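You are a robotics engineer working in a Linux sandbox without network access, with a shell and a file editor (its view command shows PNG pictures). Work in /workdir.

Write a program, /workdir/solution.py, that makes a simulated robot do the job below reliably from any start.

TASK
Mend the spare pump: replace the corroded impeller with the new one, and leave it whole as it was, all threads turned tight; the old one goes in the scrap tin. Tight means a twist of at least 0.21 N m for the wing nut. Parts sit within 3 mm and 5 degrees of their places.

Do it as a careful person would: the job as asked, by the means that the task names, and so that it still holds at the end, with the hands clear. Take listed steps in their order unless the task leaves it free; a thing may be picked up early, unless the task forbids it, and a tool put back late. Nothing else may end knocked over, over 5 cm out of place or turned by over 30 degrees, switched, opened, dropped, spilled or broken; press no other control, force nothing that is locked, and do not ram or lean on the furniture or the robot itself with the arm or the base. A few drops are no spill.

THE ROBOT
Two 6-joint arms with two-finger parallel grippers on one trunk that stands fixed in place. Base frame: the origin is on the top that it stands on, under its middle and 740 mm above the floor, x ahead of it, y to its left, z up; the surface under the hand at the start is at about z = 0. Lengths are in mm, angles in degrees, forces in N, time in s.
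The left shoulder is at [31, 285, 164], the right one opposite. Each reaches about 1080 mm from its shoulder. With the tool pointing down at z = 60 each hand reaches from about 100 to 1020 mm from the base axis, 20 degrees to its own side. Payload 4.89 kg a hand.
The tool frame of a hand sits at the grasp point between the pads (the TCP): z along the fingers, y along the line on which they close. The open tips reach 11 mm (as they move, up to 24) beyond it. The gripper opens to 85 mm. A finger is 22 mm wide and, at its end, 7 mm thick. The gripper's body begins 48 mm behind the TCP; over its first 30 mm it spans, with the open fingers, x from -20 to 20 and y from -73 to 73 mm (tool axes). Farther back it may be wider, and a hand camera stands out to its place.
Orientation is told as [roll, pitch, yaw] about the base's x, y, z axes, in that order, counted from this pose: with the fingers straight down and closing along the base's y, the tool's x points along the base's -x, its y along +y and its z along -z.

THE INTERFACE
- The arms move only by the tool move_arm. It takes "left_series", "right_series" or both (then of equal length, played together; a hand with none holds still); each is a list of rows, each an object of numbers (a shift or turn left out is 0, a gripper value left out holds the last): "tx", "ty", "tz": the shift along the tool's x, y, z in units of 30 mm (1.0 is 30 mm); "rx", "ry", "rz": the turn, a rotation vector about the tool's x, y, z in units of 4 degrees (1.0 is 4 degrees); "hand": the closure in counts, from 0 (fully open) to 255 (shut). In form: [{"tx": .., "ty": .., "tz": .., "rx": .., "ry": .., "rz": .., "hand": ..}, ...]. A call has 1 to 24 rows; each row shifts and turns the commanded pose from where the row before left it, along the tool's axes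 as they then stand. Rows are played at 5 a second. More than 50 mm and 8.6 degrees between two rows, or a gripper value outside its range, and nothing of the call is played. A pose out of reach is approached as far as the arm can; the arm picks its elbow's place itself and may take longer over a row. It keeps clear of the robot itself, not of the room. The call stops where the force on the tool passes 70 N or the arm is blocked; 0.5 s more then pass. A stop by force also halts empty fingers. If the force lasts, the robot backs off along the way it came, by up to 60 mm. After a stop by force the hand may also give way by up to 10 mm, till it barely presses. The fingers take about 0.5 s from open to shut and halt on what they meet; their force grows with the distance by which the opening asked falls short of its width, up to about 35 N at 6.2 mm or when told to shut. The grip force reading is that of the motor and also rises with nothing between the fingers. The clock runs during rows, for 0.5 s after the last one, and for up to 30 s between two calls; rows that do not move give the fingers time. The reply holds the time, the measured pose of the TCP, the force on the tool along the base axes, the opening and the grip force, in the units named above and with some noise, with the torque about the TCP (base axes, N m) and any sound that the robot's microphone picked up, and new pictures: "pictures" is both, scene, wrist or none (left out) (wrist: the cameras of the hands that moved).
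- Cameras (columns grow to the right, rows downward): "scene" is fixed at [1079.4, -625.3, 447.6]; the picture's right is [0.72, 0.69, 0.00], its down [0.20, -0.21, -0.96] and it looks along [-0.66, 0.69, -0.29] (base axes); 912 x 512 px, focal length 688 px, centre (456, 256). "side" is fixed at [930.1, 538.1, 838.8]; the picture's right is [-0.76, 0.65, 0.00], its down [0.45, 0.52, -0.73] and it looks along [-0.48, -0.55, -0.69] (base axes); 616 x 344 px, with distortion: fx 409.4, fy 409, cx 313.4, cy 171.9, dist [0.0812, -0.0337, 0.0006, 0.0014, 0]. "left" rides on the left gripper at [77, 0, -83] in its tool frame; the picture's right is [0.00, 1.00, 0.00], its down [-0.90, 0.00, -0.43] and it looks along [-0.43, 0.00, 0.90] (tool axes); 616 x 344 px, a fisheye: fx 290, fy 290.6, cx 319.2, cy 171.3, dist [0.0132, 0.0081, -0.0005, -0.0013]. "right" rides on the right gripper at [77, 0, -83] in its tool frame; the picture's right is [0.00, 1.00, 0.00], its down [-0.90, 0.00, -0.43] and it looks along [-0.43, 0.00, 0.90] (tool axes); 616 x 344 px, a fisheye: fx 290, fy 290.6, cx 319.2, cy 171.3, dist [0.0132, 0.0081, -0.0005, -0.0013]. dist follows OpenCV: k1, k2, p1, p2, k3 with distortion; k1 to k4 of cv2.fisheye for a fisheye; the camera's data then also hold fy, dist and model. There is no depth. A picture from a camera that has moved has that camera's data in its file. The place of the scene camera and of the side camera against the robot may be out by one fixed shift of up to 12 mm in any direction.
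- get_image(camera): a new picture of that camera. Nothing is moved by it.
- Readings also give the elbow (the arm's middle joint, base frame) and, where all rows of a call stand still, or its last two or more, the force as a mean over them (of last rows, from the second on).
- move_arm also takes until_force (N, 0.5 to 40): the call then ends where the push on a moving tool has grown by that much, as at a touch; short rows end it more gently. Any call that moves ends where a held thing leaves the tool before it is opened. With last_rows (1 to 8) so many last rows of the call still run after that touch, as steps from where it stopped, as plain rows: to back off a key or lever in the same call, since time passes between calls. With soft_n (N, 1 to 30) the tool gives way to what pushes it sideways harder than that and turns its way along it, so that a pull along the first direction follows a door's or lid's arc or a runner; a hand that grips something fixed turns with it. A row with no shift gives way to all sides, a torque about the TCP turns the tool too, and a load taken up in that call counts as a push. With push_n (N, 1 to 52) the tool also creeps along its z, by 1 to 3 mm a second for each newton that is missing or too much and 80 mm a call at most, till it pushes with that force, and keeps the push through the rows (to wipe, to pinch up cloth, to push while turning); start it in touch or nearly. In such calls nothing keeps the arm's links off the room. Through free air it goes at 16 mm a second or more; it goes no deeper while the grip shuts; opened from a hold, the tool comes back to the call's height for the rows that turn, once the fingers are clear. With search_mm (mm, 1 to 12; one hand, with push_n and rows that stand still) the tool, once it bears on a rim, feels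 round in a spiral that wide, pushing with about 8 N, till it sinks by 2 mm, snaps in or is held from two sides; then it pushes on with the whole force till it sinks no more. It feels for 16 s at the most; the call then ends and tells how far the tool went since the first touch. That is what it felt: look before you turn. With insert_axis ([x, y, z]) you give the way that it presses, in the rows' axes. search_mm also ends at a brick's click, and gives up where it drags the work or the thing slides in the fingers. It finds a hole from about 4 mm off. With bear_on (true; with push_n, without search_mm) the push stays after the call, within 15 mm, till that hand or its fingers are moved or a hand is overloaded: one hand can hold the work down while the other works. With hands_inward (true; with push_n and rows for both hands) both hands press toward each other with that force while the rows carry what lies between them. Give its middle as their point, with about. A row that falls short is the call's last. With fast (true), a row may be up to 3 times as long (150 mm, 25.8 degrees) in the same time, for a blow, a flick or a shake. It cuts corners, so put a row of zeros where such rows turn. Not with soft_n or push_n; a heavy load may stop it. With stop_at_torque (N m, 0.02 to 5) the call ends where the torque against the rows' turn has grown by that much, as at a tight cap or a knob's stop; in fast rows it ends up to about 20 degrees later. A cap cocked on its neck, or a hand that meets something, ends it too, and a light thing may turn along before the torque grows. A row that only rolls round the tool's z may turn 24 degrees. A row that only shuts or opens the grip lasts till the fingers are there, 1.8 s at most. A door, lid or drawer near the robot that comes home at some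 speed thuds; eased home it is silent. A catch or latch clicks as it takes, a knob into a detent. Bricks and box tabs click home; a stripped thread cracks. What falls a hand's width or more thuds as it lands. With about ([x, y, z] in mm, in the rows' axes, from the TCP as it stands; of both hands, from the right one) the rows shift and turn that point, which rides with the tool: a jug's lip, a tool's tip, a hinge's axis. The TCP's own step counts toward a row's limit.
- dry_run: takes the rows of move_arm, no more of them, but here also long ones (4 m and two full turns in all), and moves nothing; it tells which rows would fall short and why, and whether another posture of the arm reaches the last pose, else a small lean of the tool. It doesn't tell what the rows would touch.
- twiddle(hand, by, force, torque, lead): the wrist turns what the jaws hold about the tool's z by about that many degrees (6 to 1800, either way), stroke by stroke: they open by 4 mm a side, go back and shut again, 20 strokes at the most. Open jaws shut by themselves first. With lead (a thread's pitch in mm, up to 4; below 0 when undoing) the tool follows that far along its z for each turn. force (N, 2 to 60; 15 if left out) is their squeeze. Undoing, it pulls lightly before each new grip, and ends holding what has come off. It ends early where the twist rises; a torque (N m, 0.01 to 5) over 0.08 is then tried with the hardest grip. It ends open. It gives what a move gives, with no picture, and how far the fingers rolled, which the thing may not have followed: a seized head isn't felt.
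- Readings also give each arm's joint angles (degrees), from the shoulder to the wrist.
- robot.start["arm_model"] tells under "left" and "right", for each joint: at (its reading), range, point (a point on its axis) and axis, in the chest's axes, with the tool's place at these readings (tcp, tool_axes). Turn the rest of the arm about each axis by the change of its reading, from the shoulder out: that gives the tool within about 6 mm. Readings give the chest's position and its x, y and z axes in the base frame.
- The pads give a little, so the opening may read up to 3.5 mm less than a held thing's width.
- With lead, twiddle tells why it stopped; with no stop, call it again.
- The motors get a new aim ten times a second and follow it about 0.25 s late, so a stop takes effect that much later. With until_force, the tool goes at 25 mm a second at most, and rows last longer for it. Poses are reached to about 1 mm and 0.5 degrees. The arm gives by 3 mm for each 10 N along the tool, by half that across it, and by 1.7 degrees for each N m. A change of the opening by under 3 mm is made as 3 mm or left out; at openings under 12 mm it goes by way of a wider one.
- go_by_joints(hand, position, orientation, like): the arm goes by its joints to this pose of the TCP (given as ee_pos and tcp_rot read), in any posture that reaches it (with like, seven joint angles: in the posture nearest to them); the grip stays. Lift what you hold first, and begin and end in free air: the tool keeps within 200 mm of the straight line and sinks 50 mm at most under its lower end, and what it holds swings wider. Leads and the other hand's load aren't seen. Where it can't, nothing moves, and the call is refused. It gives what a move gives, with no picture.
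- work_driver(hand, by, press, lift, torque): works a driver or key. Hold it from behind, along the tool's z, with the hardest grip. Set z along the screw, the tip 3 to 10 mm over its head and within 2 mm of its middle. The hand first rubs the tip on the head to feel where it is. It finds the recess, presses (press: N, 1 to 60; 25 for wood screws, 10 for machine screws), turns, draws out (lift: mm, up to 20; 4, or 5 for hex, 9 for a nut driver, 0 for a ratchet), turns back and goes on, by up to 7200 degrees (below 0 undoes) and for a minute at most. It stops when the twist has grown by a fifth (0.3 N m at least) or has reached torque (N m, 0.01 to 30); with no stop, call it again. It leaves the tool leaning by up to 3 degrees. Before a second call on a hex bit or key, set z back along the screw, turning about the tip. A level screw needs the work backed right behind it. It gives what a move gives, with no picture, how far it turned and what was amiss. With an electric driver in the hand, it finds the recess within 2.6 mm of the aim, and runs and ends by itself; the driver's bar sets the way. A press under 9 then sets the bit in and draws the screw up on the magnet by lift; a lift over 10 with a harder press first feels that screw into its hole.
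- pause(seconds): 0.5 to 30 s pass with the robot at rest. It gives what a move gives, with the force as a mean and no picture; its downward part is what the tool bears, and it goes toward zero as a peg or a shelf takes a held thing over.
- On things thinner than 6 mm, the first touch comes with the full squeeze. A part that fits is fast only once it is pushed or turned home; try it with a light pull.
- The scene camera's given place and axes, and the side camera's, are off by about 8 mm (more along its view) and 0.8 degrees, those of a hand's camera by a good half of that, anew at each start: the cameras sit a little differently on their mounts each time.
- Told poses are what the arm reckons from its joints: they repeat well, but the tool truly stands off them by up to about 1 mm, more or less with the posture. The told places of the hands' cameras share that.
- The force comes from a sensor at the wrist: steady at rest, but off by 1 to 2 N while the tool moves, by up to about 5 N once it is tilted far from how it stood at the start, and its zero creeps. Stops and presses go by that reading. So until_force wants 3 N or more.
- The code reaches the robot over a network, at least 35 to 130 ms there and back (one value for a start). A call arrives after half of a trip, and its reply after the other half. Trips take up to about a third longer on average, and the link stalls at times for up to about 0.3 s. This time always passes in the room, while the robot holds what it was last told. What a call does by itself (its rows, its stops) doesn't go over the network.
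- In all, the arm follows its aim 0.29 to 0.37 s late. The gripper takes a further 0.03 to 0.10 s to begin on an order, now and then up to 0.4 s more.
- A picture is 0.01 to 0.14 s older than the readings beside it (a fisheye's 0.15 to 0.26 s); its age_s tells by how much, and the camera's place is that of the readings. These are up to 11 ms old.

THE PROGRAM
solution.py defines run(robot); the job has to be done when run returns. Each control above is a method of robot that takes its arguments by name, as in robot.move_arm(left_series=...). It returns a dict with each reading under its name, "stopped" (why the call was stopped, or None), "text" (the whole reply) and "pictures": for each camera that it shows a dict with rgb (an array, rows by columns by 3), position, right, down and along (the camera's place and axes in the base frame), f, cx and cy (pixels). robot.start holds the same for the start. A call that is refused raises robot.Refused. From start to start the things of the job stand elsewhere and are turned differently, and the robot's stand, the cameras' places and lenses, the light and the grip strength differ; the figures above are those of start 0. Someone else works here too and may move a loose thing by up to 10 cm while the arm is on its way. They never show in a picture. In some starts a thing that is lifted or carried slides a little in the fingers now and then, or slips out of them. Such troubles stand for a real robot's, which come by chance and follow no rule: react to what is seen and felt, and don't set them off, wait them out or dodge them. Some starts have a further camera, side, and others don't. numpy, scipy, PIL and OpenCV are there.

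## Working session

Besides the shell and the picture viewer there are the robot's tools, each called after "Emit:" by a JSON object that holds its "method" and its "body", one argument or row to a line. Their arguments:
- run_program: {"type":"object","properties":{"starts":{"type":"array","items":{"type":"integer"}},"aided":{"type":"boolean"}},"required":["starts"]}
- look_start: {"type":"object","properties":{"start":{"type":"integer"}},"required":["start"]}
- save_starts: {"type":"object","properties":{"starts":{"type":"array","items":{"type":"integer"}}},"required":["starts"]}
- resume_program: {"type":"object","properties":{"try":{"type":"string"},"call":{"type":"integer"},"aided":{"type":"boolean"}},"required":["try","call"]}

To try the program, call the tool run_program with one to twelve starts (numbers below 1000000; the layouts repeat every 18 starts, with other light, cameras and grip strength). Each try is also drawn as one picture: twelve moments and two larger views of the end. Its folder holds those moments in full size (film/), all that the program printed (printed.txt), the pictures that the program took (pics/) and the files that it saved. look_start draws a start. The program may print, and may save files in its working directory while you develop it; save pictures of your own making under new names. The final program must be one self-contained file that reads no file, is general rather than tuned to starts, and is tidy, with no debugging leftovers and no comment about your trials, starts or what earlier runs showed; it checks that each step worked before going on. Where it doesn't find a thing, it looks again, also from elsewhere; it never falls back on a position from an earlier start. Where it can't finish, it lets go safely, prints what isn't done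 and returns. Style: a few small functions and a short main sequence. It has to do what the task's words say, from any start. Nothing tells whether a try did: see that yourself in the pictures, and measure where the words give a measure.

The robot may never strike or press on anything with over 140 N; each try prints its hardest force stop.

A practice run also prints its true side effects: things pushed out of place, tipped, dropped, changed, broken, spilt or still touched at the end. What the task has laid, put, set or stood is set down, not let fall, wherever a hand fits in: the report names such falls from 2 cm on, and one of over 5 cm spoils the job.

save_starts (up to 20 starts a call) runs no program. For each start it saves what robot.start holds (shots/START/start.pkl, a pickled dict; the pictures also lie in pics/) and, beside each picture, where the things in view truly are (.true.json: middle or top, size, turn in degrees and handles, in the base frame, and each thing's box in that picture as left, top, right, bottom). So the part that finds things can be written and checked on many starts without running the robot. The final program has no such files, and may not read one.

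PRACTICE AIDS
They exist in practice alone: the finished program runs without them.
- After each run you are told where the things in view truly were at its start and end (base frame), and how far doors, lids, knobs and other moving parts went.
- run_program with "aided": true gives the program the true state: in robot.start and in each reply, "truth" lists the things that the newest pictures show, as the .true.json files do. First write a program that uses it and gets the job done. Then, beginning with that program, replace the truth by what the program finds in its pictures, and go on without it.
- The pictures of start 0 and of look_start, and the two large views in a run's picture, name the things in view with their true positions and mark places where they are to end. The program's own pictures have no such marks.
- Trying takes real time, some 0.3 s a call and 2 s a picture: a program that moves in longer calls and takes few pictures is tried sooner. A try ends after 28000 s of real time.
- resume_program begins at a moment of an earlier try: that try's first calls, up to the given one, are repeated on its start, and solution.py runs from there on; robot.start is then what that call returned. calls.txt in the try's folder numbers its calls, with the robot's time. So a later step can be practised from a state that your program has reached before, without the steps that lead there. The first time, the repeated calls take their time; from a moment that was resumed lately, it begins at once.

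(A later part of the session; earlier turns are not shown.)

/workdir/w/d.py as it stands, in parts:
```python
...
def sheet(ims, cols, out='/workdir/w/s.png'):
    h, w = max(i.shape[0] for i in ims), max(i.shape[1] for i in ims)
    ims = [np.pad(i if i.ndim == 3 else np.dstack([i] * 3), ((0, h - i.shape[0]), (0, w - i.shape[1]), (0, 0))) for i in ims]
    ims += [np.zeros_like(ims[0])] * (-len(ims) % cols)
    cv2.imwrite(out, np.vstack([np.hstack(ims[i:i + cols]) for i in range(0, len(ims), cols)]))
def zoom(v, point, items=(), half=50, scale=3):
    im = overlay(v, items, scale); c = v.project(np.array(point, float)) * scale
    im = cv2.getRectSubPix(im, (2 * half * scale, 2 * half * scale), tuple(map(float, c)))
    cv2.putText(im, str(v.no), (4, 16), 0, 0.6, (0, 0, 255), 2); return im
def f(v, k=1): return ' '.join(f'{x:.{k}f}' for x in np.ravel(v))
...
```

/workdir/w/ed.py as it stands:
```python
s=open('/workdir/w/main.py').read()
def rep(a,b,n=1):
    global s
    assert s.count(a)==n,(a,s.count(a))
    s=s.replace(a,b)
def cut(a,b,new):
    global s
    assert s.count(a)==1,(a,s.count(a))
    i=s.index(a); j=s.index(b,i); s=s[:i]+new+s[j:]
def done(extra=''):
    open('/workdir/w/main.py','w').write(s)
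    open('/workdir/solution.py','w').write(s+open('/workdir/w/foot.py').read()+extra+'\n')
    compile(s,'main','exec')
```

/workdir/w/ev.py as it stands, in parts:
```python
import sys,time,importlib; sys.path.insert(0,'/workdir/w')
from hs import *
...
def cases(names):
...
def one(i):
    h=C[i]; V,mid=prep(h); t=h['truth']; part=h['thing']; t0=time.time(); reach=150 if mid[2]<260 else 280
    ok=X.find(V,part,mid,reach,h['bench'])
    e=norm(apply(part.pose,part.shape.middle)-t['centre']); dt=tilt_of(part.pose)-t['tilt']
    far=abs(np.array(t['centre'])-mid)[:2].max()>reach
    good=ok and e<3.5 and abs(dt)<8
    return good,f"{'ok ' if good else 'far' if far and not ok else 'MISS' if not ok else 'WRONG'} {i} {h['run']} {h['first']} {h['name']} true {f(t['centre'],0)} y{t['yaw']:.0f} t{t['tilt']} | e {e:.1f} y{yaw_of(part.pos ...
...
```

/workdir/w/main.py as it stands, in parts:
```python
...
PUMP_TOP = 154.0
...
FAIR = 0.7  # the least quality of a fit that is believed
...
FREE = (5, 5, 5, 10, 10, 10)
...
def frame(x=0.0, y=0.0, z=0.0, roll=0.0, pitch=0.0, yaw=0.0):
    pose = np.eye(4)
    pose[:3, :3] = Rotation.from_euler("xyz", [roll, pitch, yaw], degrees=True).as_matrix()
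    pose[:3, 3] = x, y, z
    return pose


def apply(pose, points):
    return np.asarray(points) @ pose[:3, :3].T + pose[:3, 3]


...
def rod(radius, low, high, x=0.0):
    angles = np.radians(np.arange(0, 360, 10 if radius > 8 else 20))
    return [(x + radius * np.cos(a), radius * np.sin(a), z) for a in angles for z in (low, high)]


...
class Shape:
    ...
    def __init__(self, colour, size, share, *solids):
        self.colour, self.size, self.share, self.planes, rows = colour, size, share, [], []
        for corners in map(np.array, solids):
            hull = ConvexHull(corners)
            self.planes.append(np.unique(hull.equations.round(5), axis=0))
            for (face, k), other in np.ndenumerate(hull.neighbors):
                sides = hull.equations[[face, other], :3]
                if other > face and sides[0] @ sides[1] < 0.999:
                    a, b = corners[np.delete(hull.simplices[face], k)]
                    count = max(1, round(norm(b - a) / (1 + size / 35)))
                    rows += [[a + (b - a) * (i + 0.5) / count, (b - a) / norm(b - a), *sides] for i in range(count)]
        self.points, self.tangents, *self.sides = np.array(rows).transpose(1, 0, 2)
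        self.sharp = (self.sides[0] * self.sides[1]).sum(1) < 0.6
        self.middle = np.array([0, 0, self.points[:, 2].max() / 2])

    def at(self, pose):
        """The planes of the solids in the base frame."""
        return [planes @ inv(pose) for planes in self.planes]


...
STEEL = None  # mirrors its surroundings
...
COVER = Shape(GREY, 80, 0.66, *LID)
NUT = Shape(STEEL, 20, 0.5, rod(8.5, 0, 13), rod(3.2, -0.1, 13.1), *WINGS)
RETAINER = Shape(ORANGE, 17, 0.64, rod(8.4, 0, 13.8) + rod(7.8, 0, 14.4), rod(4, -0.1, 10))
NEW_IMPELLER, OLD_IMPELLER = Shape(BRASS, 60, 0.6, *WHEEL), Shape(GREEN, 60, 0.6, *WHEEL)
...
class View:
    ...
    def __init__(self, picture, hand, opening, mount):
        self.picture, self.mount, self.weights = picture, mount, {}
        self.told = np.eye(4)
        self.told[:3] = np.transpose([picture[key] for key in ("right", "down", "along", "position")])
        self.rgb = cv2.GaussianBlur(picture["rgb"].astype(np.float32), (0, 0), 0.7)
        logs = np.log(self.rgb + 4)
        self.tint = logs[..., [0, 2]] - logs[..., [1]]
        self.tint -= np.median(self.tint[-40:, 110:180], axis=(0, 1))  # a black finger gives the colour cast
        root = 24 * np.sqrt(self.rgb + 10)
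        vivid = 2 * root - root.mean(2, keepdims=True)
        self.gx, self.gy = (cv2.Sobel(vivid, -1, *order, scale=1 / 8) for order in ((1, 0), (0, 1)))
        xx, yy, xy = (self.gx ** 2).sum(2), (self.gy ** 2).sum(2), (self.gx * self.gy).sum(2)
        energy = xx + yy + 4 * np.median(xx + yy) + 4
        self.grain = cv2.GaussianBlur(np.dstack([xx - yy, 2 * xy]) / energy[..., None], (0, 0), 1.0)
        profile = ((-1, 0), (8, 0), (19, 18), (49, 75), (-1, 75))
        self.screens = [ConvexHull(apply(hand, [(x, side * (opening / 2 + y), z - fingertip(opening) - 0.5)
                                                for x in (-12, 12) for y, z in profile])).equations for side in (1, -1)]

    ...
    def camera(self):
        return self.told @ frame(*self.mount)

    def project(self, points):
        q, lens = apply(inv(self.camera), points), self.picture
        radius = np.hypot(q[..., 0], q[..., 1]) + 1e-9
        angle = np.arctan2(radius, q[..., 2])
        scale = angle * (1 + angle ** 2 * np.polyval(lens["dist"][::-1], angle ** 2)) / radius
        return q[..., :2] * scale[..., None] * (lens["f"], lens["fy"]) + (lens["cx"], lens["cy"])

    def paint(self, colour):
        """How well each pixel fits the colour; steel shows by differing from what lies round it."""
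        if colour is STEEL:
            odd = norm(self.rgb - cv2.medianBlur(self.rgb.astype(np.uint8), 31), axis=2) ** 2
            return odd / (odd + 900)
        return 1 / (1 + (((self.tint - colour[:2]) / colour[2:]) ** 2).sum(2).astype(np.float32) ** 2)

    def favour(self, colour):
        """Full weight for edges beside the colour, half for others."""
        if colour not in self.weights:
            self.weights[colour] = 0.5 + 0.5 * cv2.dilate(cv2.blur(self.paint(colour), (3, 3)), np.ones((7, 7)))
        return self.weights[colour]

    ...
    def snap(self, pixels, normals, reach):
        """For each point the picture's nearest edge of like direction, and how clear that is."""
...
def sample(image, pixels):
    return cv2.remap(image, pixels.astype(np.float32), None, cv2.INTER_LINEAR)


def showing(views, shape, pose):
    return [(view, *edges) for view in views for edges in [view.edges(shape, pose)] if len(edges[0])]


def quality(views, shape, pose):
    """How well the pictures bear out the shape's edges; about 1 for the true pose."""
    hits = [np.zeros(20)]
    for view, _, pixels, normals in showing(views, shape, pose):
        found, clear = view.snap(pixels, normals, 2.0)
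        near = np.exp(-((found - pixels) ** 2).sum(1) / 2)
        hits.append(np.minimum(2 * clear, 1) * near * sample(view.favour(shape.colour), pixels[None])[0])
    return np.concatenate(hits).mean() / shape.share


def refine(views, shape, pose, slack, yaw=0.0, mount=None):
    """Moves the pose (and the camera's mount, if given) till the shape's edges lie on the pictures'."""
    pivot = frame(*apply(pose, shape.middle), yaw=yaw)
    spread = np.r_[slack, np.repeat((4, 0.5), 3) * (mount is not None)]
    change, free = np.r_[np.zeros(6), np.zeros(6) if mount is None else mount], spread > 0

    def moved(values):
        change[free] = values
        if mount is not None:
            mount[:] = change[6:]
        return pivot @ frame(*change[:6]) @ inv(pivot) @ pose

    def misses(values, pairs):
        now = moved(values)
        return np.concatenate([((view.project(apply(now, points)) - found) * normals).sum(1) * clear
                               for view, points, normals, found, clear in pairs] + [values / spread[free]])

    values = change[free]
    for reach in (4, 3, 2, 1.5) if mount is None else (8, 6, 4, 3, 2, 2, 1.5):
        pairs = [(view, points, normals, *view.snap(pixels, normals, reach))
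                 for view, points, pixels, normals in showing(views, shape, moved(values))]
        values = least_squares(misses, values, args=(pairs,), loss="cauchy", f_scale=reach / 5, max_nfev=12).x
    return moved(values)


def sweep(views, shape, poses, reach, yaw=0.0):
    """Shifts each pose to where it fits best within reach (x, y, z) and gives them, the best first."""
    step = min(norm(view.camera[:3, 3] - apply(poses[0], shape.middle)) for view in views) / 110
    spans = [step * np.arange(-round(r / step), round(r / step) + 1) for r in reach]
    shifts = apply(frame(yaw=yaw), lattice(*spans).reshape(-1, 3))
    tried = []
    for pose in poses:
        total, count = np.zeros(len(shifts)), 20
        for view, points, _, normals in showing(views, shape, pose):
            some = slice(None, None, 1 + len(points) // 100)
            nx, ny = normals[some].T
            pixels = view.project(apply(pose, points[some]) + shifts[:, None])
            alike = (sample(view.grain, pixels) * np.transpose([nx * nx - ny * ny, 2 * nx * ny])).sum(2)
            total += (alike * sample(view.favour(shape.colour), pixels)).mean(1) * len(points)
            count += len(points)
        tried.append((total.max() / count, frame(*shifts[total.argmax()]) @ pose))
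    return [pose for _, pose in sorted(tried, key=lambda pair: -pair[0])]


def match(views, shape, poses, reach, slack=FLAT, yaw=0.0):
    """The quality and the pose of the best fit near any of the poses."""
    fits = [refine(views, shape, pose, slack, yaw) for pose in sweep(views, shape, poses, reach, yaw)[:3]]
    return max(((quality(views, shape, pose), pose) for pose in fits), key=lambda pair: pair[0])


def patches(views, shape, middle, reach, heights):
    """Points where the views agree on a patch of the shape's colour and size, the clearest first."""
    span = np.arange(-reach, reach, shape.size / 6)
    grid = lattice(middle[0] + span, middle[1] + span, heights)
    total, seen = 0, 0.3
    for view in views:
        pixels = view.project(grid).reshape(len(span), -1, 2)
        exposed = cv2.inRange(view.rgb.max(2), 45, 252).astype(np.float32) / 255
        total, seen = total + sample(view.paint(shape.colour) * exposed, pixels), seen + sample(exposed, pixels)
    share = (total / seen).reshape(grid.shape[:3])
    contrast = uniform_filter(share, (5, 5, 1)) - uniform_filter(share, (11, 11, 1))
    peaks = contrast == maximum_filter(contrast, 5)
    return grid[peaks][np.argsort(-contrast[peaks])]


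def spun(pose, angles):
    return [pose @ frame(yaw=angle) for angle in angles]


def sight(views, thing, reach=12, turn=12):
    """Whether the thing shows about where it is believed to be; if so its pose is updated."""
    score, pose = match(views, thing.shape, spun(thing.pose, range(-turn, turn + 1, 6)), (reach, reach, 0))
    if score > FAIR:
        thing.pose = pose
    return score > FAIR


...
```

```bash
cd /workdir/w; python3 - <<'E'
from ed import *
rep('''        self.middle = np.array([0, 0, self.points[:, 2].max() / 2])
''','''        self.middle = np.array([0, 0, self.points[:, 2].max() / 2])
        radii = norm(self.points[:, :2], axis=1)
        self.radius, self.waist = radii.max(), self.points[radii > 0.9 * radii.max(), 2].mean()
''')
rep('''        self.grain = cv2.GaussianBlur(np.dstack([xx - yy, 2 * xy]) / energy[..., None], (0, 0), 1.0)
''','''        self.grain = np.dstack([xx - yy, 2 * xy]) / energy[..., None]
''')
cut('def quality(','def refine(','''def hits(views, shape, pose):
    """How well the pictures bear out each edge point of the shape; about 1 on average for the true pose."""
    scores = [np.zeros(20)]
    for view, _, pixels, normals in showing(views, shape, pose):
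        found, clear = view.snap(pixels, normals, 2.0)
        near = np.exp(-((found - pixels) ** 2).sum(1) / 2)
        scores.append(np.minimum(2 * clear, 1) * near * sample(view.favour(shape.colour), pixels[None])[0])
    return np.concatenate(scores) / shape.share


def quality(views, shape, pose):
    return hits(views, shape, pose).mean()


''')
rep('def sweep(views, shape, poses, reach, yaw=0.0):','def sweep(views, shape, poses, reach, yaw=0.0, blur=1.0):')
rep('''    step = min(norm(view.camera[:3, 3] - apply(poses[0], shape.middle)) for view in views) / 110
''','''    step = blur * min(norm(view.camera[:3, 3] - apply(poses[0], shape.middle)) for view in views) / 110
    grains = {view: cv2.GaussianBlur(view.grain, (0, 0), blur) for view in views}
''')
rep("sample(view.grain, pixels)","sample(grains[view], pixels)")
done()
E
cat > x1.py <<'E'
from main import *
import main as M
note=''
def evidence(views,shape,pose): return (hits(views,shape,pose)-0.45).sum()
def tumbled(views, shape, point):
    poses = [frame(*point, roll=tilt, yaw=yaw) @ frame(*-shape.middle) for tilt in range(0, 181, 20)
             for yaw in np.arange(0, 360, 20 if shape is NUT or shape is COVER or tilt%180 else 360)]
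    blur=1+shape.size/40
    poses = sweep(views, shape, poses, (4 + shape.size / 4,) * 3, blur=blur)[:3]
    flip = frame(z=2*shape.waist, roll=180)
    fits=[]
    for pose in poses:
        pose = refine(views, shape, pose, FREE)
        for way in (pose, pose @ flip):
            fits.append(match(views, shape, spun(way, range(0,180,12) if shape is NUT or shape is COVER else [0]), (3,3,3), FREE)[1])
    return max(fits, key=lambda p: evidence(views,shape,p))
def find(views,part,middle,reach,bench):
    global note
    sight(views, bench.pump)
    for view in views:
        view.screens += bench.pump.shape.at(bench.pump.pose @ frame(z=-12))[1:3]
    shape, fits = part.shape, []
    points = patches(views, shape, middle, reach, np.arange(8, PUMP_TOP + 10, 8))
    points = points[(points[:, 2] < 50) | (norm(points[:, :2] - bench.pump.pose[:2, 3], axis=1) < 85)]
    for nut in bench.nuts:
        points = points[(norm(points - apply(nut.pose, NUT.middle), axis=1) > 15) | (nut is part)]
    for k,point in enumerate(points[:8 if shape is NUT else 3]):
        pose=tumbled(views,shape,point); fits.append((quality(views,shape,pose),pose,k,point))
        if fits[-1][0]>0.9: break
    score, part.pose,k,point = max(fits, key=lambda pair: pair[0])
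    note=f'k{k} off {norm(point-apply(part.pose,shape.middle)):.0f}'
    return score>FAIR
E
OMP_NUM_THREADS=1 timeout 570 python3 ev.py x1 retainer,impeller
```

```text
WRONG 0 020_start0 33 shaft retainer true 354 283 17 y57 t0 | e 1.6 y-47 t174 q 0.86 13s k0 off 10
WRONG 1 020_start3 28 shaft retainer true 483 -62 141 y41 t0 | e 0.9 y-61 t178 q 1.00 7s k0 off 3
WRONG 2 020_start3 33 shaft retainer true 465 106 8 y41 t0 | e 1.8 y-65 t178 q 1.05 5s k0 off 2
ok  3 020_start3 46 new impeller true 447 285 19 y158 t0 | e 1.0 y128 t1 q 1.14 7s k0 off 12
WRONG 4 020_start5 28 shaft retainer true 414 24 141 y78 t0 | e 0.6 y145 t179 q 0.98 7s k0 off 5
ok  5 020_start5 37 corroded impeller true 448 -109 10 y-35 t180 | e 2.0 y106 t179 q 1.46 8s k0 off 17
ok  6 020_start5 49 corroded impeller true 472 -220 14 y-150 t180 | e 2.1 y-14 t180 q 1.49 7s k0 off 13
WRONG 7 020_start5 59 shaft retainer true 348 288 17 y65 t0 | e 1.4 y-153 t177 q 0.91 5s k0 off 11
WRONG 8 020_start6 33 shaft retainer true 558 -17 141 y115 t0 | e 0.5 y-7 t179 q 0.92 8s k0 off 5
ok  9 020_start6 42 corroded impeller true 558 -17 122 y107 t0 | e 1.9 y-0 t0 q 1.03 11s k0 off 3
WRONG 10 020_start7 28 shaft retainer true 474 234 23 y79 t0 | e 1.0 y167 t179 q 1.01 4s k0 off 7
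WRONG 11 020_start7 44 shaft retainer true 447 379 17 y78 t0 | e 1.2 y-102 t178 q 1.04 4s k0 off 8
WRONG 12 020_start7 49 shaft retainer true 462 195 23 y56 t0 | e 0.6 y-131 t176 q 0.99 5s k0 off 2
WRONG 13 020_start8 33 shaft retainer true 503 -26 141 y66 t0 | e 0.6 y16 t179 q 0.89 10s k0 off 5
WRONG 14 020_start8 38 shaft retainer true 439 247 17 y74 t0 | e 0.8 y-31 t177 q 0.79 13s k0 off 9
ok  15 020_start8 47 corroded impeller true 503 -27 122 y65 t0 | e 1.7 y1 t2 q 1.06 9s k0 off 5
ok  16 020_start8 52 corroded impeller true 502 -26 122 y65 t0 | e 1.8 y1 t1 q 1.06 10s k0 off 4
ok  17 020_start9 28 shaft retainer true 454 102 8 y118 t180 | e 0.4 y-31 t177 q 1.17 5s k0 off 2
ok  18 020_start9 42 corroded impeller true 467 -21 122 y129 t0 | e 1.5 y-2 t1 q 1.07 11s k0 off 3
WRONG 19 021_start0 29 shaft retainer true 467 34 130 y54 t0 | e 1.3 y153 t179 q 0.91 6s k0 off 1
ok  20 021_start0 34 corroded impeller true 464 37 132 y42 t0 | e 1.1 y-4 t0 q 1.17 11s k0 off 6
ok  21 021_start0 40 new impeller true 475 28 152 y86 t0 | e 1.1 y-0 t1 q 1.05 11s k0 off 3
ok  22 021_start10 29 shaft retainer true 502 -53 127 y-177 t94 | e 0.7 y-180 t93 q 1.08 7s k0 off 1
ok  23 021_start10 34 corroded impeller true 546 -6 132 y114 t0 | e 0.6 y4 t0 q 1.27 11s k0 off 4
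ok  24 021_start10 40 new impeller true 590 68 10 y45 t180 | e 1.8 y174 t179 q 0.94 6s k0 off 16
ok  25 021_start12 28 new impeller true 564 68 19 y95 t180 | e 1.2 y69 t180 q 1.22 7s k0 off 6
far 26 021_start13 28 new impeller true 640 273 19 y120 t0 | e 159.3 y2 t65 q 0.39 20s k0 off 16
ok  27 021_start14 29 shaft retainer true 605 140 8 y108 t180 | e 0.4 y-81 t178 q 1.18 6s k0 off 8
MISS 28 021_start16 29 shaft retainer true 475 -13 130 y88 t0 | e 39.5 y47 t39 q 0.44 16s k2 off 15
ok  29 021_start16 34 corroded impeller true 478 46 10 y-22 t180 | e 1.1 y-175 t180 q 1.34 8s k0 off 22
ok  30 021_start16 40 new impeller true 522 74 23 y29 t170 | e 0.6 y51 t169 q 1.21 8s k0 off 11
ok  31 021_start17 29 shaft retainer true 407 45 127 y73 t95 | e 1.2 y-104 t94 q 1.01 6s k0 off 2
ok  32 021_start17 34 corroded impeller true 396 63 132 y103 t0 | e 1.4 y-2 t1 q 1.06 9s k0 off 21
ok  33 021_start17 40 new impeller true 278 152 19 y-104 t0 | e 1.5 y-138 t0 q 1.10 7s k0 off 11
ok  34 021_start4 29 shaft retainer true 495 -13 127 y40 t90 | e 0.8 y-135 t87 q 1.06 6s k0 off 3
ok  35 021_start4 34 corroded impeller true 504 8 132 y64 t0 | e 1.0 y-4 t0 q 1.26 8s k0 off 13
ok  36 021_start4 39 new impeller true 608 181 19 y46 t0 | e 1.0 y-41 t1 q 1.13 8s k0 off 16
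ok  37 021_start4 44 new impeller true 355 51 14 y94 t6 | e 2.0 y141 t7 q 0.98 5s k0 off 18
24 of 38
```

```bash
cd /workdir/w; cat > z.py <<'E'
from ev import *
C=list(cases(sys.argv[1].split(',')))
ims=[]; half=int(sys.argv[2])
for i in map(int,sys.argv[3:]):
    h=C[i]
    ims+=[zoom(v,h['truth']['centre'],(),half,max(1,150//half)) for v in h['V'][:4]]
sheet(ims,4)
E
python3 z.py retainer,impeller 22 0 2 17 22 28
```

```text
(no output)
```

View /workdir/w/s.png

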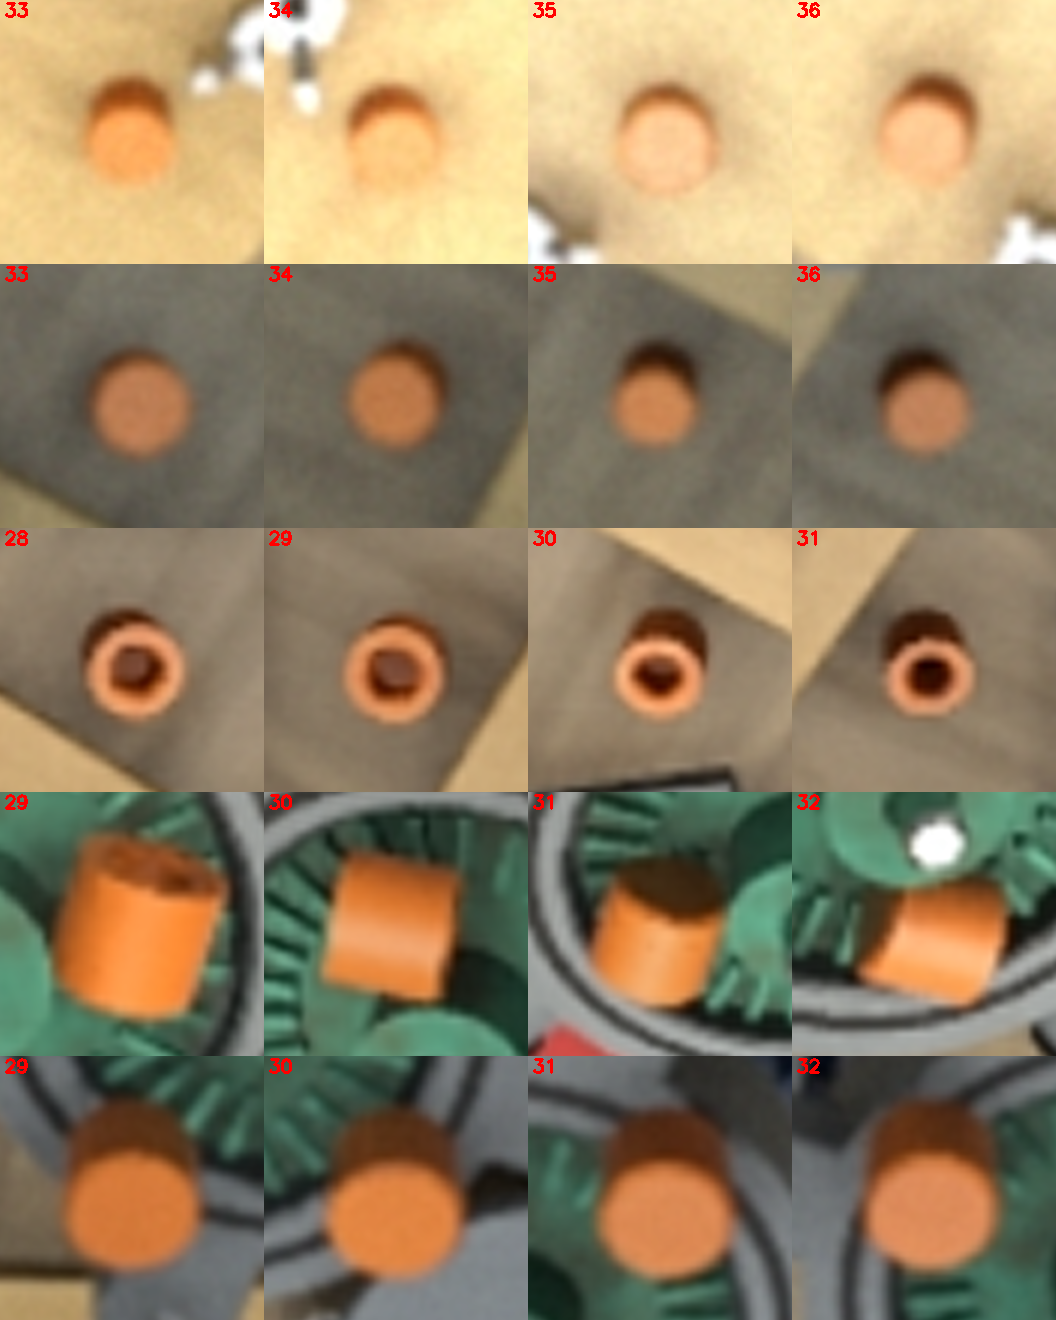

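```bash
cd /workdir/w; python3 - <<'E'
from ed import *
rep("rod(8.4, 0, 13.8) + rod(7.8, 0, 14.4), rod(4, -0.1, 10))","rod(8.3, 0, 14.4), rod(4.6, -0.1, 10))")
done()
E
sed -i 's/| (nut is part)\]/| (nut is part) | (shape is not NUT)]/' x1.py
OMP_NUM_THREADS=1 timeout 570 python3 ev.py x1 retainer,cover,nut
```

```text
ok  0 019_start114 24 cover true 537 43 121 y110 t60 | e 0.8 y-77 t61 q 0.78 69s k1 off 21
ok  1 019_start114 28 cover true 537 43 121 y110 t60 | e 0.9 y-63 t61 q 0.74 37s k0 off 15
ok  2 019_start114 32 cover true 537 43 121 y110 t60 | e 0.6 y-77 t60 q 0.79 52s k0 off 11
ok  3 020_start0 20 wing nut true 400 269 20 y-144 t0 | e 1.5 y37 t1 q 1.00 15s k1 off 11
ok  4 020_start0 33 shaft retainer true 354 283 17 y57 t0 | e 1.8 y1 t6 q 1.00 5s k0 off 10
ok  5 020_start3 28 shaft retainer true 483 -62 141 y41 t0 | e 0.9 y1 t2 q 1.20 7s k0 off 3
ok  6 020_start3 33 shaft retainer true 465 106 8 y41 t0 | e 1.6 y-63 t2 q 1.30 4s k0 off 2
ok  7 020_start4 24 cover true 484 119 25 y34 t11 | e 1.4 y-145 t11 q 1.14 13s k0 off 16
ok  8 020_start4 49 cover true 429 332 25 y36 t0 | e 0.5 y36 t1 q 1.17 15s k0 off 9
ok  9 020_start5 28 shaft retainer true 414 24 141 y78 t0 | e 0.7 y2 t1 q 1.19 6s k0 off 5
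ok  10 020_start5 59 shaft retainer true 348 288 17 y65 t0 | e 1.4 y-2 t4 q 1.07 5s k0 off 11
far 11 020_start5 68 cover true 624 87 16 y96 t180 | e 163.6 y-28 t83 q 0.63 31s k0 off 38
ok  12 020_start6 16 wing nut true 426 199 20 y-77 t0 | e 1.6 y103 t0 q 1.19 10s k0 off 4
ok  13 020_start6 33 shaft retainer true 558 -17 141 y115 t0 | e 0.4 y-2 t3 q 1.08 10s k0 off 5
ok  14 020_start7 28 shaft retainer true 474 234 23 y79 t0 | e 1.0 y-1 t2 q 1.22 5s k0 off 7
ok  15 020_start7 44 shaft retainer true 447 379 17 y78 t0 | e 1.0 y2 t2 q 1.26 4s k0 off 8
ok  16 020_start7 49 shaft retainer true 462 195 23 y56 t0 | e 0.5 y-79 t4 q 1.21 6s k0 off 2
ok  17 020_start7 58 cover true 494 195 25 y81 t0 | e 0.2 y81 t0 q 1.16 14s k0 off 5
ok  18 020_start7 63 cover true 490 125 25 y81 t1 | e 0.5 y81 t1 q 1.10 15s k0 off 11
ok  19 020_start8 24 cover true 516 249 25 y70 t0 | e 1.0 y-110 t0 q 1.13 13s k0 off 12
ok  20 020_start8 33 shaft retainer true 503 -26 141 y66 t0 | e 0.6 y20 t3 q 1.04 7s k0 off 5
ok  21 020_start8 38 shaft retainer true 439 247 17 y74 t0 | e 0.8 y-42 t3 q 0.93 5s k0 off 10
ok  22 020_start9 28 shaft retainer true 454 102 8 y118 t180 | e 0.4 y-38 t178 q 1.18 5s k0 off 2
ok  23 021_start0 14 wing nut true 527 130 8 y-33 t90 | e 0.8 y173 t89 q 0.86 56s k2 off 5
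ok  24 021_start0 19 wing nut true 551 89 8 y-47 t90 | e 0.6 y-25 t89 q 0.92 9s k0 off 6
ok  25 021_start0 24 cover true 352 147 16 y26 t0 | e 0.8 y26 t0 q 1.10 12s k0 off 18
ok  26 021_start0 29 shaft retainer true 467 34 130 y54 t0 | e 1.3 y1 t1 q 1.09 5s k0 off 2
WRONG 27 021_start10 14 wing nut true 497 43 8 y48 t90 | e 235.0 y-78 t35 q 0.79 53s k0 off 12
WRONG 28 021_start10 19 wing nut true 502 52 8 y59 t90 | e 143.6 y-89 t90 q 1.07 15s k1 off 15
MISS 29 021_start10 24 cover true 606 140 25 y-152 t180 | e 212.9 y-62 t58 q 0.52 47s k2 off 57
WRONG 30 021_start10 29 shaft retainer true 502 -53 127 y-177 t94 | e 0.7 y0 t86 q 0.98 7s k0 off 1
ok  31 021_start12 14 wing nut true 531 -46 139 y-122 t1 | e 1.1 y58 t1 q 1.14 11s k0 off 5
WRONG 32 021_start12 19 wing nut true 498 9 13 y165 t52 | e 132.7 y-74 t98 q 0.76 61s k3 off 12
ok  33 021_start13 14 wing nut true 545 -39 139 y-105 t0 | e 1.3 y74 t1 q 1.04 12s k0 off 4
ok  34 021_start13 19 wing nut true 518 -42 139 y-109 t0 | e 0.7 y-109 t2 q 0.99 12s k0 off 3
ok  35 021_start14 14 wing nut true 513 24 139 y-42 t0 | e 0.5 y137 t1 q 1.16 12s k0 off 4
ok  36 021_start14 19 wing nut true 537 37 139 y159 t0 | e 0.6 y159 t0 q 1.14 11s k0 off 3
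ok  37 021_start14 24 cover true 501 174 25 y-31 t180 | e 0.2 y118 t180 q 1.02 16s k0 off 25
ok  38 021_start14 29 shaft retainer true 605 140 8 y108 t180 | e 0.7 y-107 t178 q 1.17 5s k0 off 7
WRONG 39 021_start16 14 wing nut true 592 -4 8 y-122 t123 | e 1.5 y54 t114 q 0.96 18s k1 off 6
ok  40 021_start16 19 wing nut true 482 -14 139 y-100 t0 | e 0.6 y79 t1 q 1.11 12s k0 off 3
ok  41 021_start16 24 cover true 579 41 16 y163 t180 | e 0.4 y104 t179 q 1.09 14s k0 off 24
ok  42 021_start16 29 shaft retainer true 475 -13 130 y88 t0 | e 1.0 y0 t2 q 1.23 6s k0 off 7
ok  43 021_start17 14 wing nut true 356 141 8 y-70 t90 | e 1.7 y90 t91 q 1.08 10s k0 off 7
WRONG 44 021_start17 19 wing nut true 323 26 8 y63 t90 | e 121.3 y-174 t8 q 1.01 43s k5 off 13
ok  45 021_start17 24 cover true 304 26 16 y33 t180 | e 1.3 y42 t179 q 1.01 15s k0 off 20
WRONG 46 021_start17 29 shaft retainer true 407 45 127 y73 t95 | e 1.0 y77 t82 q 0.98 7s k0 off 2
ok  47 021_start4 14 wing nut true 414 -107 8 y48 t90 | e 0.4 y-111 t89 q 0.96 43s k5 off 4
MISS 48 021_start4 19 wing nut true 528 64 8 y168 t90 | e 160.8 y-158 t121 q 0.69 65s k2 off 12
ok  49 021_start4 24 cover true 370 130 23 y57 t7 | e 1.6 y57 t7 q 1.16 11s k0 off 20
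ok  50 021_start4 29 shaft retainer true 495 -13 127 y40 t90 | e 0.9 y-143 t92 q 0.98 4s k0 off 3
41 of 51
```

```bash
cd /workdir/w; python3 z.py retainer,cover,nut 30 27 32 44 48 23
```

```text
(no output)
```

View /workdir/w/s.png

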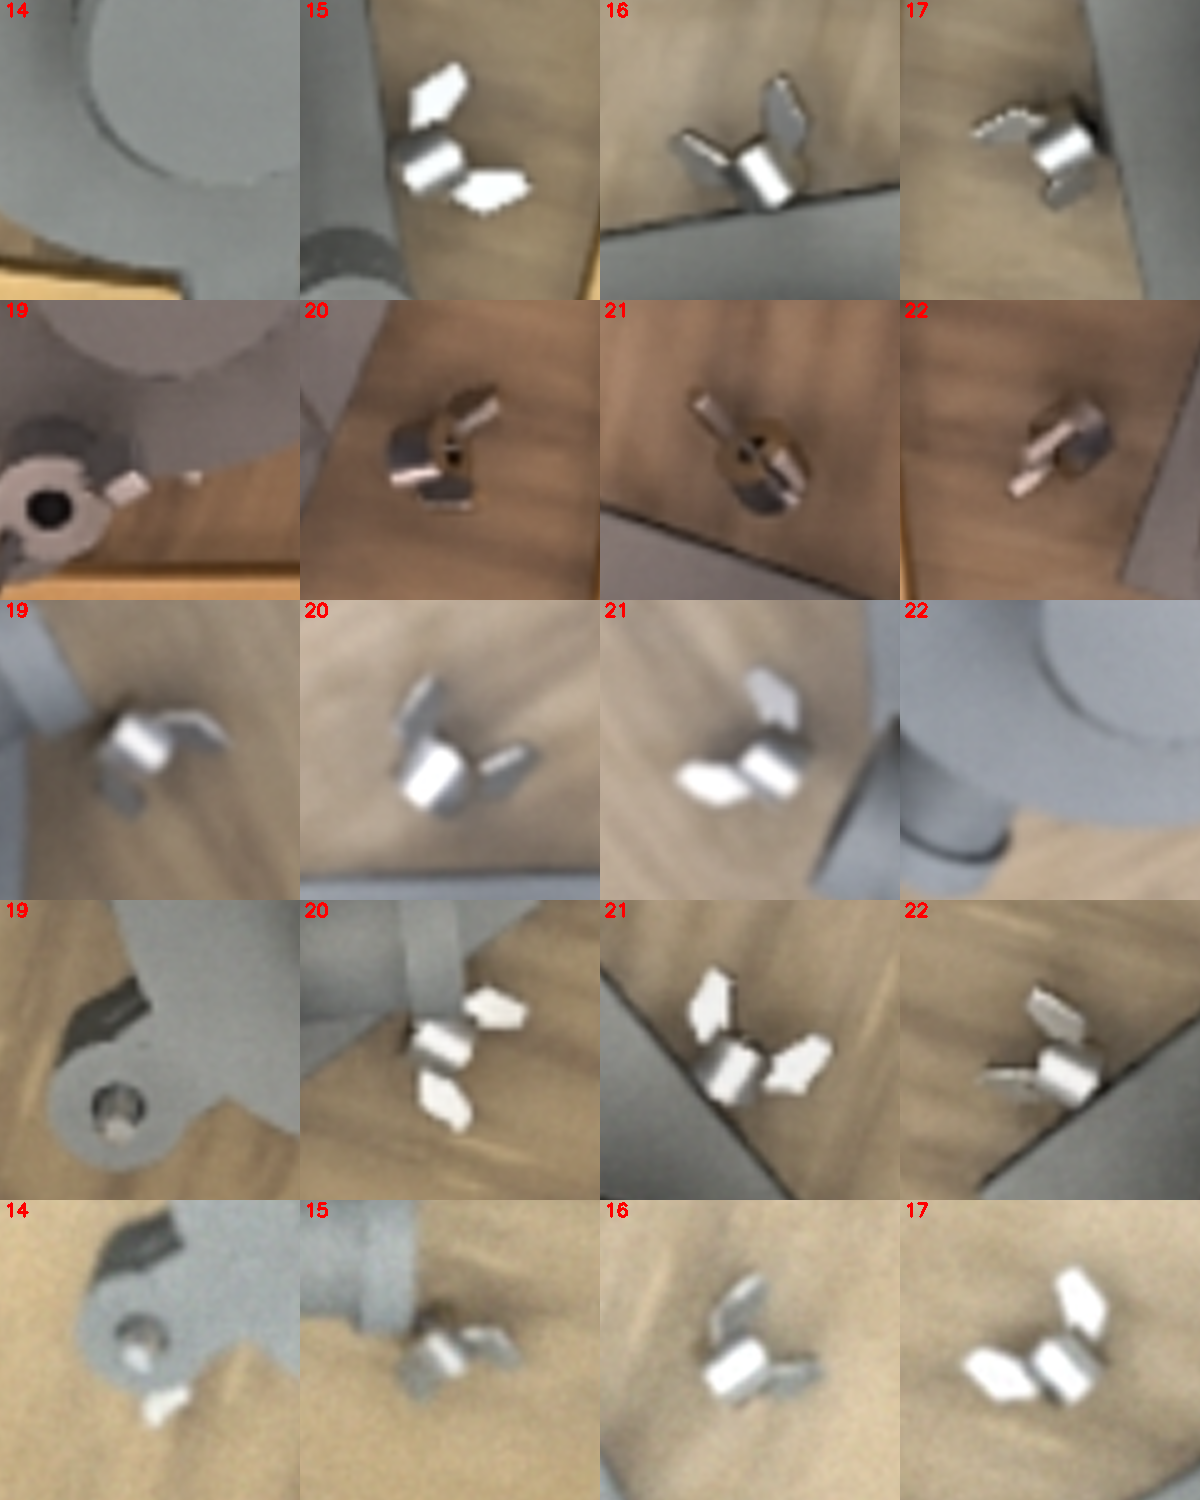

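```bash
cd /workdir/w; python3 - <<'E'
from ed import *
rep('''        self.colour, self.size, self.share, self.planes, rows = colour, size, share, [], []
''','''        self.colour, self.size, self.share, self.solids = colour, size, share, solids
        self.planes, rows = [], []
''')
rep('''        self.picture, self.mount, self.weights = picture, mount, {}
''','''        self.picture, self.mount, self.weights = picture, mount, {}
        self.free = np.ones(picture["rgb"].shape[:2], np.float32)
''')
rep('''    def paint(self, colour):
''','''    def hide(self, shape, pose):
        """Notes that a known thing stands in the way."""
        self.screens += shape.at(pose)
        for corners in shape.solids:
            cv2.fillConvexPoly(self.free, cv2.convexHull(self.project(apply(pose, corners)).astype(np.int32)), 0)

    def paint(self, colour):
''')
rep('''        exposed = cv2.inRange(view.rgb.max(2), 45, 252).astype(np.float32) / 255
''','''        brightness = view.rgb.max(2)
        exposed = view.free * (brightness > 45) * ((brightness < 252) | (shape.colour is STEEL))
''')
done()
E
cat > x2.py <<'E'
from main import *
import main as M
note=''
def evidence(views,shape,pose): return (hits(views,shape,pose)-0.45).sum()
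def tumbled(views, shape, point):
    spins = range(0,180,12) if shape in (NUT, COVER) else [0]
    poses = [frame(*point, roll=tilt, yaw=yaw) @ frame(*-shape.middle) for tilt in range(0, 181, 20)
             for yaw in range(0, 360, 24)]
    fits=[]
    for pose in sweep(views, shape, poses, (5 + shape.size / 4,) * 3, blur=1+shape.size/30)[:3]:
        pose = refine(views, shape, pose, FREE)
        for way in (pose, pose @ frame(z=2*shape.waist, roll=180)):
            fits.append(refine(views, shape, sweep(views, shape, spun(way, spins), (3,3,3))[0], FREE))
    return max(fits, key=lambda p: evidence(views,shape,p))
def find(views,part,middle,reach,bench):
    global note
    shape, fits, pump = part.shape, [], bench.pump
    sight(views, pump)
    high = patches(views, shape, pump.pose[:3,3], 70, (122,130,138,146))
    for view in views:
        view.hide(pump.shape, pump.pose @ frame(z=-12*(shape.size==60)))
    low = patches(views, shape, middle, reach, (8,16,24,32))
    points=[p for pair in zip(low,[*high]*4) for p in pair][:6+4*(shape is NUT)]
    if shape is NUT:
        points=[p for p in points if all(n is part or norm(p-apply(n.pose,NUT.middle))>15 for n in bench.nuts)]
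    if TRUE is not None:
        note='low '+f(norm(low[:6]-TRUE,axis=1),0)+' high '+f(norm(high[:4]-TRUE,axis=1),0); return False
    for k,point in enumerate(points):
        pose=tumbled(views,shape,point); fits.append((quality(views,shape,pose),pose,k,point))
        if fits[-1][0]>0.9: break
    score, part.pose,k,point = max(fits, key=lambda pair: pair[0])
    note=f'k{k} off {norm(point-apply(part.pose,shape.middle)):.0f}'
    return score>FAIR
from d import f
TRUE=None
E
sed -i 's/    ok=X.find/    if os.environ.get("CAND"): X.TRUE=np.array(t["centre"])\n    ok=X.find/; s/^import sys,time/import os,sys,time/' ev.py
CAND=1 OMP_NUM_THREADS=1 timeout 570 python3 ev.py x2 retainer,cover,nut,impeller | sed 's/| e .* q//; s/^MISS//'
```

```text
 0 019_start114 24 cover true 537 43 121 y110 t60  0.14 2s low 103 133 110 124 153 243 high 25 117 143
 1 019_start114 28 cover true 537 43 121 y110 t60  0.13 2s low 278 335 417 94 155 240 high 25
 2 019_start114 32 cover true 537 43 121 y110 t60  0.10 2s low 101 123 172 135 151 180 high 18 133 112
 3 020_start0 20 wing nut true 400 269 20 y-144 t0  0.17 3s low 6 56 73 223 239 261 high 296 292 333 283
 4 020_start0 33 shaft retainer true 354 283 17 y57 t0  0.07 2s low 9 67 53 57 112 45 high 387 397 298 287
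 5 020_start3 28 shaft retainer true 483 -62 141 y41 t0  0.09 2s low 236 188 213 197 196 230 high 5 27 28 29
 6 020_start3 33 shaft retainer true 465 106 8 y41 t0  0.11 2s low 1 196 183 210 176 211 high 279 229 267 255
 7 020_start3 46 new impeller true 447 285 19 y158 t0  0.15 1s low 12 193 97 108 90 188 high 441 385 306 367
 8 020_start4 24 cover true 484 119 25 y34 t11  0.13 2s low 15 180 150 128 121 240 high 132 208 225
 9 020_start4 49 cover true 429 332 25 y36 t0  0.12 1s low 9 211 139 127 127 172 high 372 327 448 439
 10 020_start5 28 shaft retainer true 414 24 141 y78 t0  0.11 2s low 197 224 206 209 205 191 high 3 26 57 66
 11 020_start5 37 corroded impeller true 448 -109 10 y-35 t180  0.10 2s low 16 161 188 118 232 117 high 220 242 187 148
 12 020_start5 49 corroded impeller true 472 -220 14 y-150 t180  0.25 1s low 11 116 95 116 101 216 high 286 332
 13 020_start5 59 shaft retainer true 348 288 17 y65 t0  0.08 2s low 9 171 147 102 129 167 high 338 326 332 328
far 14 020_start5 68 cover true 624 87 16 y96 t180  0.14 2s low 40 258 319 320 360 317 high 242 304 193 253
 15 020_start6 16 wing nut true 426 199 20 y-77 t0  0.20 2s low 4 37 127 181 142 104 high 270 329 273 318
 16 020_start6 33 shaft retainer true 558 -17 141 y115 t0  0.12 1s low 256 288 279 247 249 250 high 3 44 59 65
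 17 020_start6 42 corroded impeller true 558 -17 122 y107 t0  0.21 2s low 145 152 128 139 153 152 high 1 98 92 93
 18 020_start7 28 shaft retainer true 474 234 23 y79 t0  0.09 1s low 7 85 102 73 122 133 high 260 251 245 306
 19 020_start7 44 shaft retainer true 447 379 17 y78 t0  0.08 1s low 7 134 190 153 204 66 high 381 363 371 395
 20 020_start7 49 shaft retainer true 462 195 23 y56 t0  0.15 1s low 1 69 59 50 76 138 high 246 235 227 258
 21 020_start7 58 cover true 494 195 25 y81 t0  0.14 2s low 5 178 127 139 126 131 high 179 265 312
 22 020_start7 63 cover true 490 125 25 y81 t1  0.16 1s low 11 224 216 232 194 147 high 126 183 184 214
 23 020_start8 24 cover true 516 249 25 y70 t0  0.10 1s low 13 154 142 191 141 121 high 233 322 374
 24 020_start8 33 shaft retainer true 503 -26 141 y66 t0  0.11 1s low 248 193 233 190 227 232 high 3 70 81 82
 25 020_start8 38 shaft retainer true 439 247 17 y74 t0  0.07 1s low 9 118 165 178 133 158 high 294 283 358 345
 26 020_start8 47 corroded impeller true 503 -27 122 y65 t0  0.12 1s low 139 161 146 271 141 218 high 2 98 97 76
 27 020_start8 52 corroded impeller true 502 -26 122 y65 t0  0.46 2s low 161 167 129 152 140 139 high 0 99 102 94
 28 020_start9 28 shaft retainer true 454 102 8 y118 t180  0.11 1s low 2 179 186 156 193 113 high 230 225 223 211
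 29 020_start9 42 corroded impeller true 467 -21 122 y129 t0  0.21 2s low 223 139 128 156 129 147 high 1 98 93 93
 30 021_start0 14 wing nut true 527 130 8 y-33 t90  0.18 2s low 208 5 6 203 226 229 high 225 135 172 180
 31 021_start0 19 wing nut true 551 89 8 y-47 t90  0.21 2s low 175 192 6 46 185 219 high 157 200 127 157
 32 021_start0 24 cover true 352 147 16 y26 t0  0.15 2s low 18 249 186 292 279 280 high 200 202 167 265
 33 021_start0 29 shaft retainer true 467 34 130 y54 t0  0.15 2s low 152 123 238 199 140 140 high 8 114 104 66
 34 021_start0 34 corroded impeller true 464 37 132 y42 t0  0.19 2s low 121 165 153 166 138 147 high 2 115 109 94
 35 021_start0 40 new impeller true 475 28 152 y86 t0  0.21 2s low 176 154 174 158 206 209 high 16 122 97 79
 36 021_start10 14 wing nut true 497 43 8 y48 t90  0.19 2s low 158 5 206 168 59 120 high 200 145 164 158
 37 021_start10 19 wing nut true 502 52 8 y59 t90  0.29 2s low 159 30 9 138 122 116 high 201 177 130 205
 38 021_start10 24 cover true 606 140 25 y-152 t180  0.19 2s low 15 343 282 157 254 224 high 271 271 178 246
 39 021_start10 29 shaft retainer true 502 -53 127 y-177 t94  0.11 2s low 227 192 218 215 200 212 high 3 62 66 79
 40 021_start10 34 corroded impeller true 546 -6 132 y114 t0  0.22 2s low 117 148 169 136 148 198 high 5 117 90
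 41 021_start10 40 new impeller true 590 68 10 y45 t180  0.13 2s low 15 120 124 105 212 243 high 124 161 186 247
 42 021_start12 14 wing nut true 531 -46 139 y-122 t1  0.16 2s low 128 192 229 167 163 179 high 107 3 43 87
 43 021_start12 19 wing nut true 498 9 13 y165 t52  0.17 2s low 86 7 74 184 75 105 high 142 207 203 189
 44 021_start12 28 new impeller true 564 68 19 y95 t180  0.13 2s low 6 132 264 182 173 267 high 164 182 241 269
 45 021_start13 14 wing nut true 545 -39 139 y-105 t0  0.16 2s low 191 170 235 206 167 197 high 5 106 60 64
 46 021_start13 19 wing nut true 518 -42 139 y-109 t0  0.15 2s low 208 229 152 160 185 219 high 2 25 96 58
far 47 021_start13 28 new impeller true 640 273 19 y120 t0  0.11 2s low 471 368 275 399 456 234 high 337 468 380 357
 48 021_start14 14 wing nut true 513 24 139 y-42 t0  0.16 2s low 159 216 194 205 181 172 high 2 111 49 49
 49 021_start14 19 wing nut true 537 37 139 y159 t0  0.24 2s low 230 225 172 126 192 191 high 2 29 95 77
 50 021_start14 24 cover true 501 174 25 y-31 t180  0.21 2s low 12 24 120 229 287 238 high 236 250 202 198
 51 021_start14 29 shaft retainer true 605 140 8 y108 t180  0.17 2s low 8 67 63 47 38 291 high 172 150 246 253
 52 021_start16 14 wing nut true 592 -4 8 y-122 t123  0.20 3s low 157 7 200 232 106 113 high 217 192 178 191
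 53 021_start16 19 wing nut true 482 -14 139 y-100 t0  0.16 2s low 164 177 190 186 178 167 high 3 98 107 82
 54 021_start16 24 cover true 579 41 16 y163 t180  0.16 2s low 16 167 227 218 177 257 high 237 146 206 143
 55 021_start16 29 shaft retainer true 475 -13 130 y88 t0  0.11 2s low 123 152 150 232 190 199 high 2 83 122 45
 56 021_start16 34 corroded impeller true 478 46 10 y-22 t180  0.12 2s low 22 2 178 171 171 94 high 117 141 173 189
 57 021_start16 40 new impeller true 522 74 23 y29 t170  0.13 2s low 11 120 227 100 112 115 high 130 256 172 156
 58 021_start17 14 wing nut true 356 141 8 y-70 t90  0.12 3s low 9 74 184 183 173 160 high 224 177 169 152
 59 021_start17 19 wing nut true 323 26 8 y63 t90  0.13 2s low 2 126 93 130 233 99 high 181 168 165 153
 60 021_start17 24 cover true 304 26 16 y33 t180  0.17 2s low 19 272 127 231 184 245 high 118 185 227 189
 61 021_start17 29 shaft retainer true 407 45 127 y73 t95  0.11 2s low 213 192 185 196 186 209 high 4 64 66 76
 62 021_start17 34 corroded impeller true 396 63 132 y103 t0  0.15 1s low 116 157 154 139 151 171 high 15 96 107
 63 021_start17 40 new impeller true 278 152 19 y-104 t0  0.13 2s low 11 125 271 107 161 228 high 158 276 225 229
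 64 021_start4 14 wing nut true 414 -107 8 y48 t90  0.20 2s low 4 263 243 286 159 289 high 146 218 134 207
 65 021_start4 19 wing nut true 528 64 8 y168 t90  0.31 2s low 181 131 10 11 200 21 high 130 177 152 165
 66 021_start4 24 cover true 370 130 23 y57 t7  0.19 1s low 19 168 256 217 299 312 high 173 196 249 259
 67 021_start4 29 shaft retainer true 495 -13 127 y40 t90  0.14 2s low 207 226 203 191 213 189 high 4 27 55 78
 68 021_start4 34 corroded impeller true 504 8 132 y64 t0  0.22 1s low 115 164 139 110 170 181 high 4 102 112
 69 021_start4 39 new impeller true 608 181 19 y46 t0  0.10 1s low 16 241 171 257 212 251 high 222 289 249 260
 70 021_start4 44 new impeller true 355 51 14 y94 t6  0.20 2s low 18 227 127 289 247 287 high 142 246 229 178
0 of 71
```

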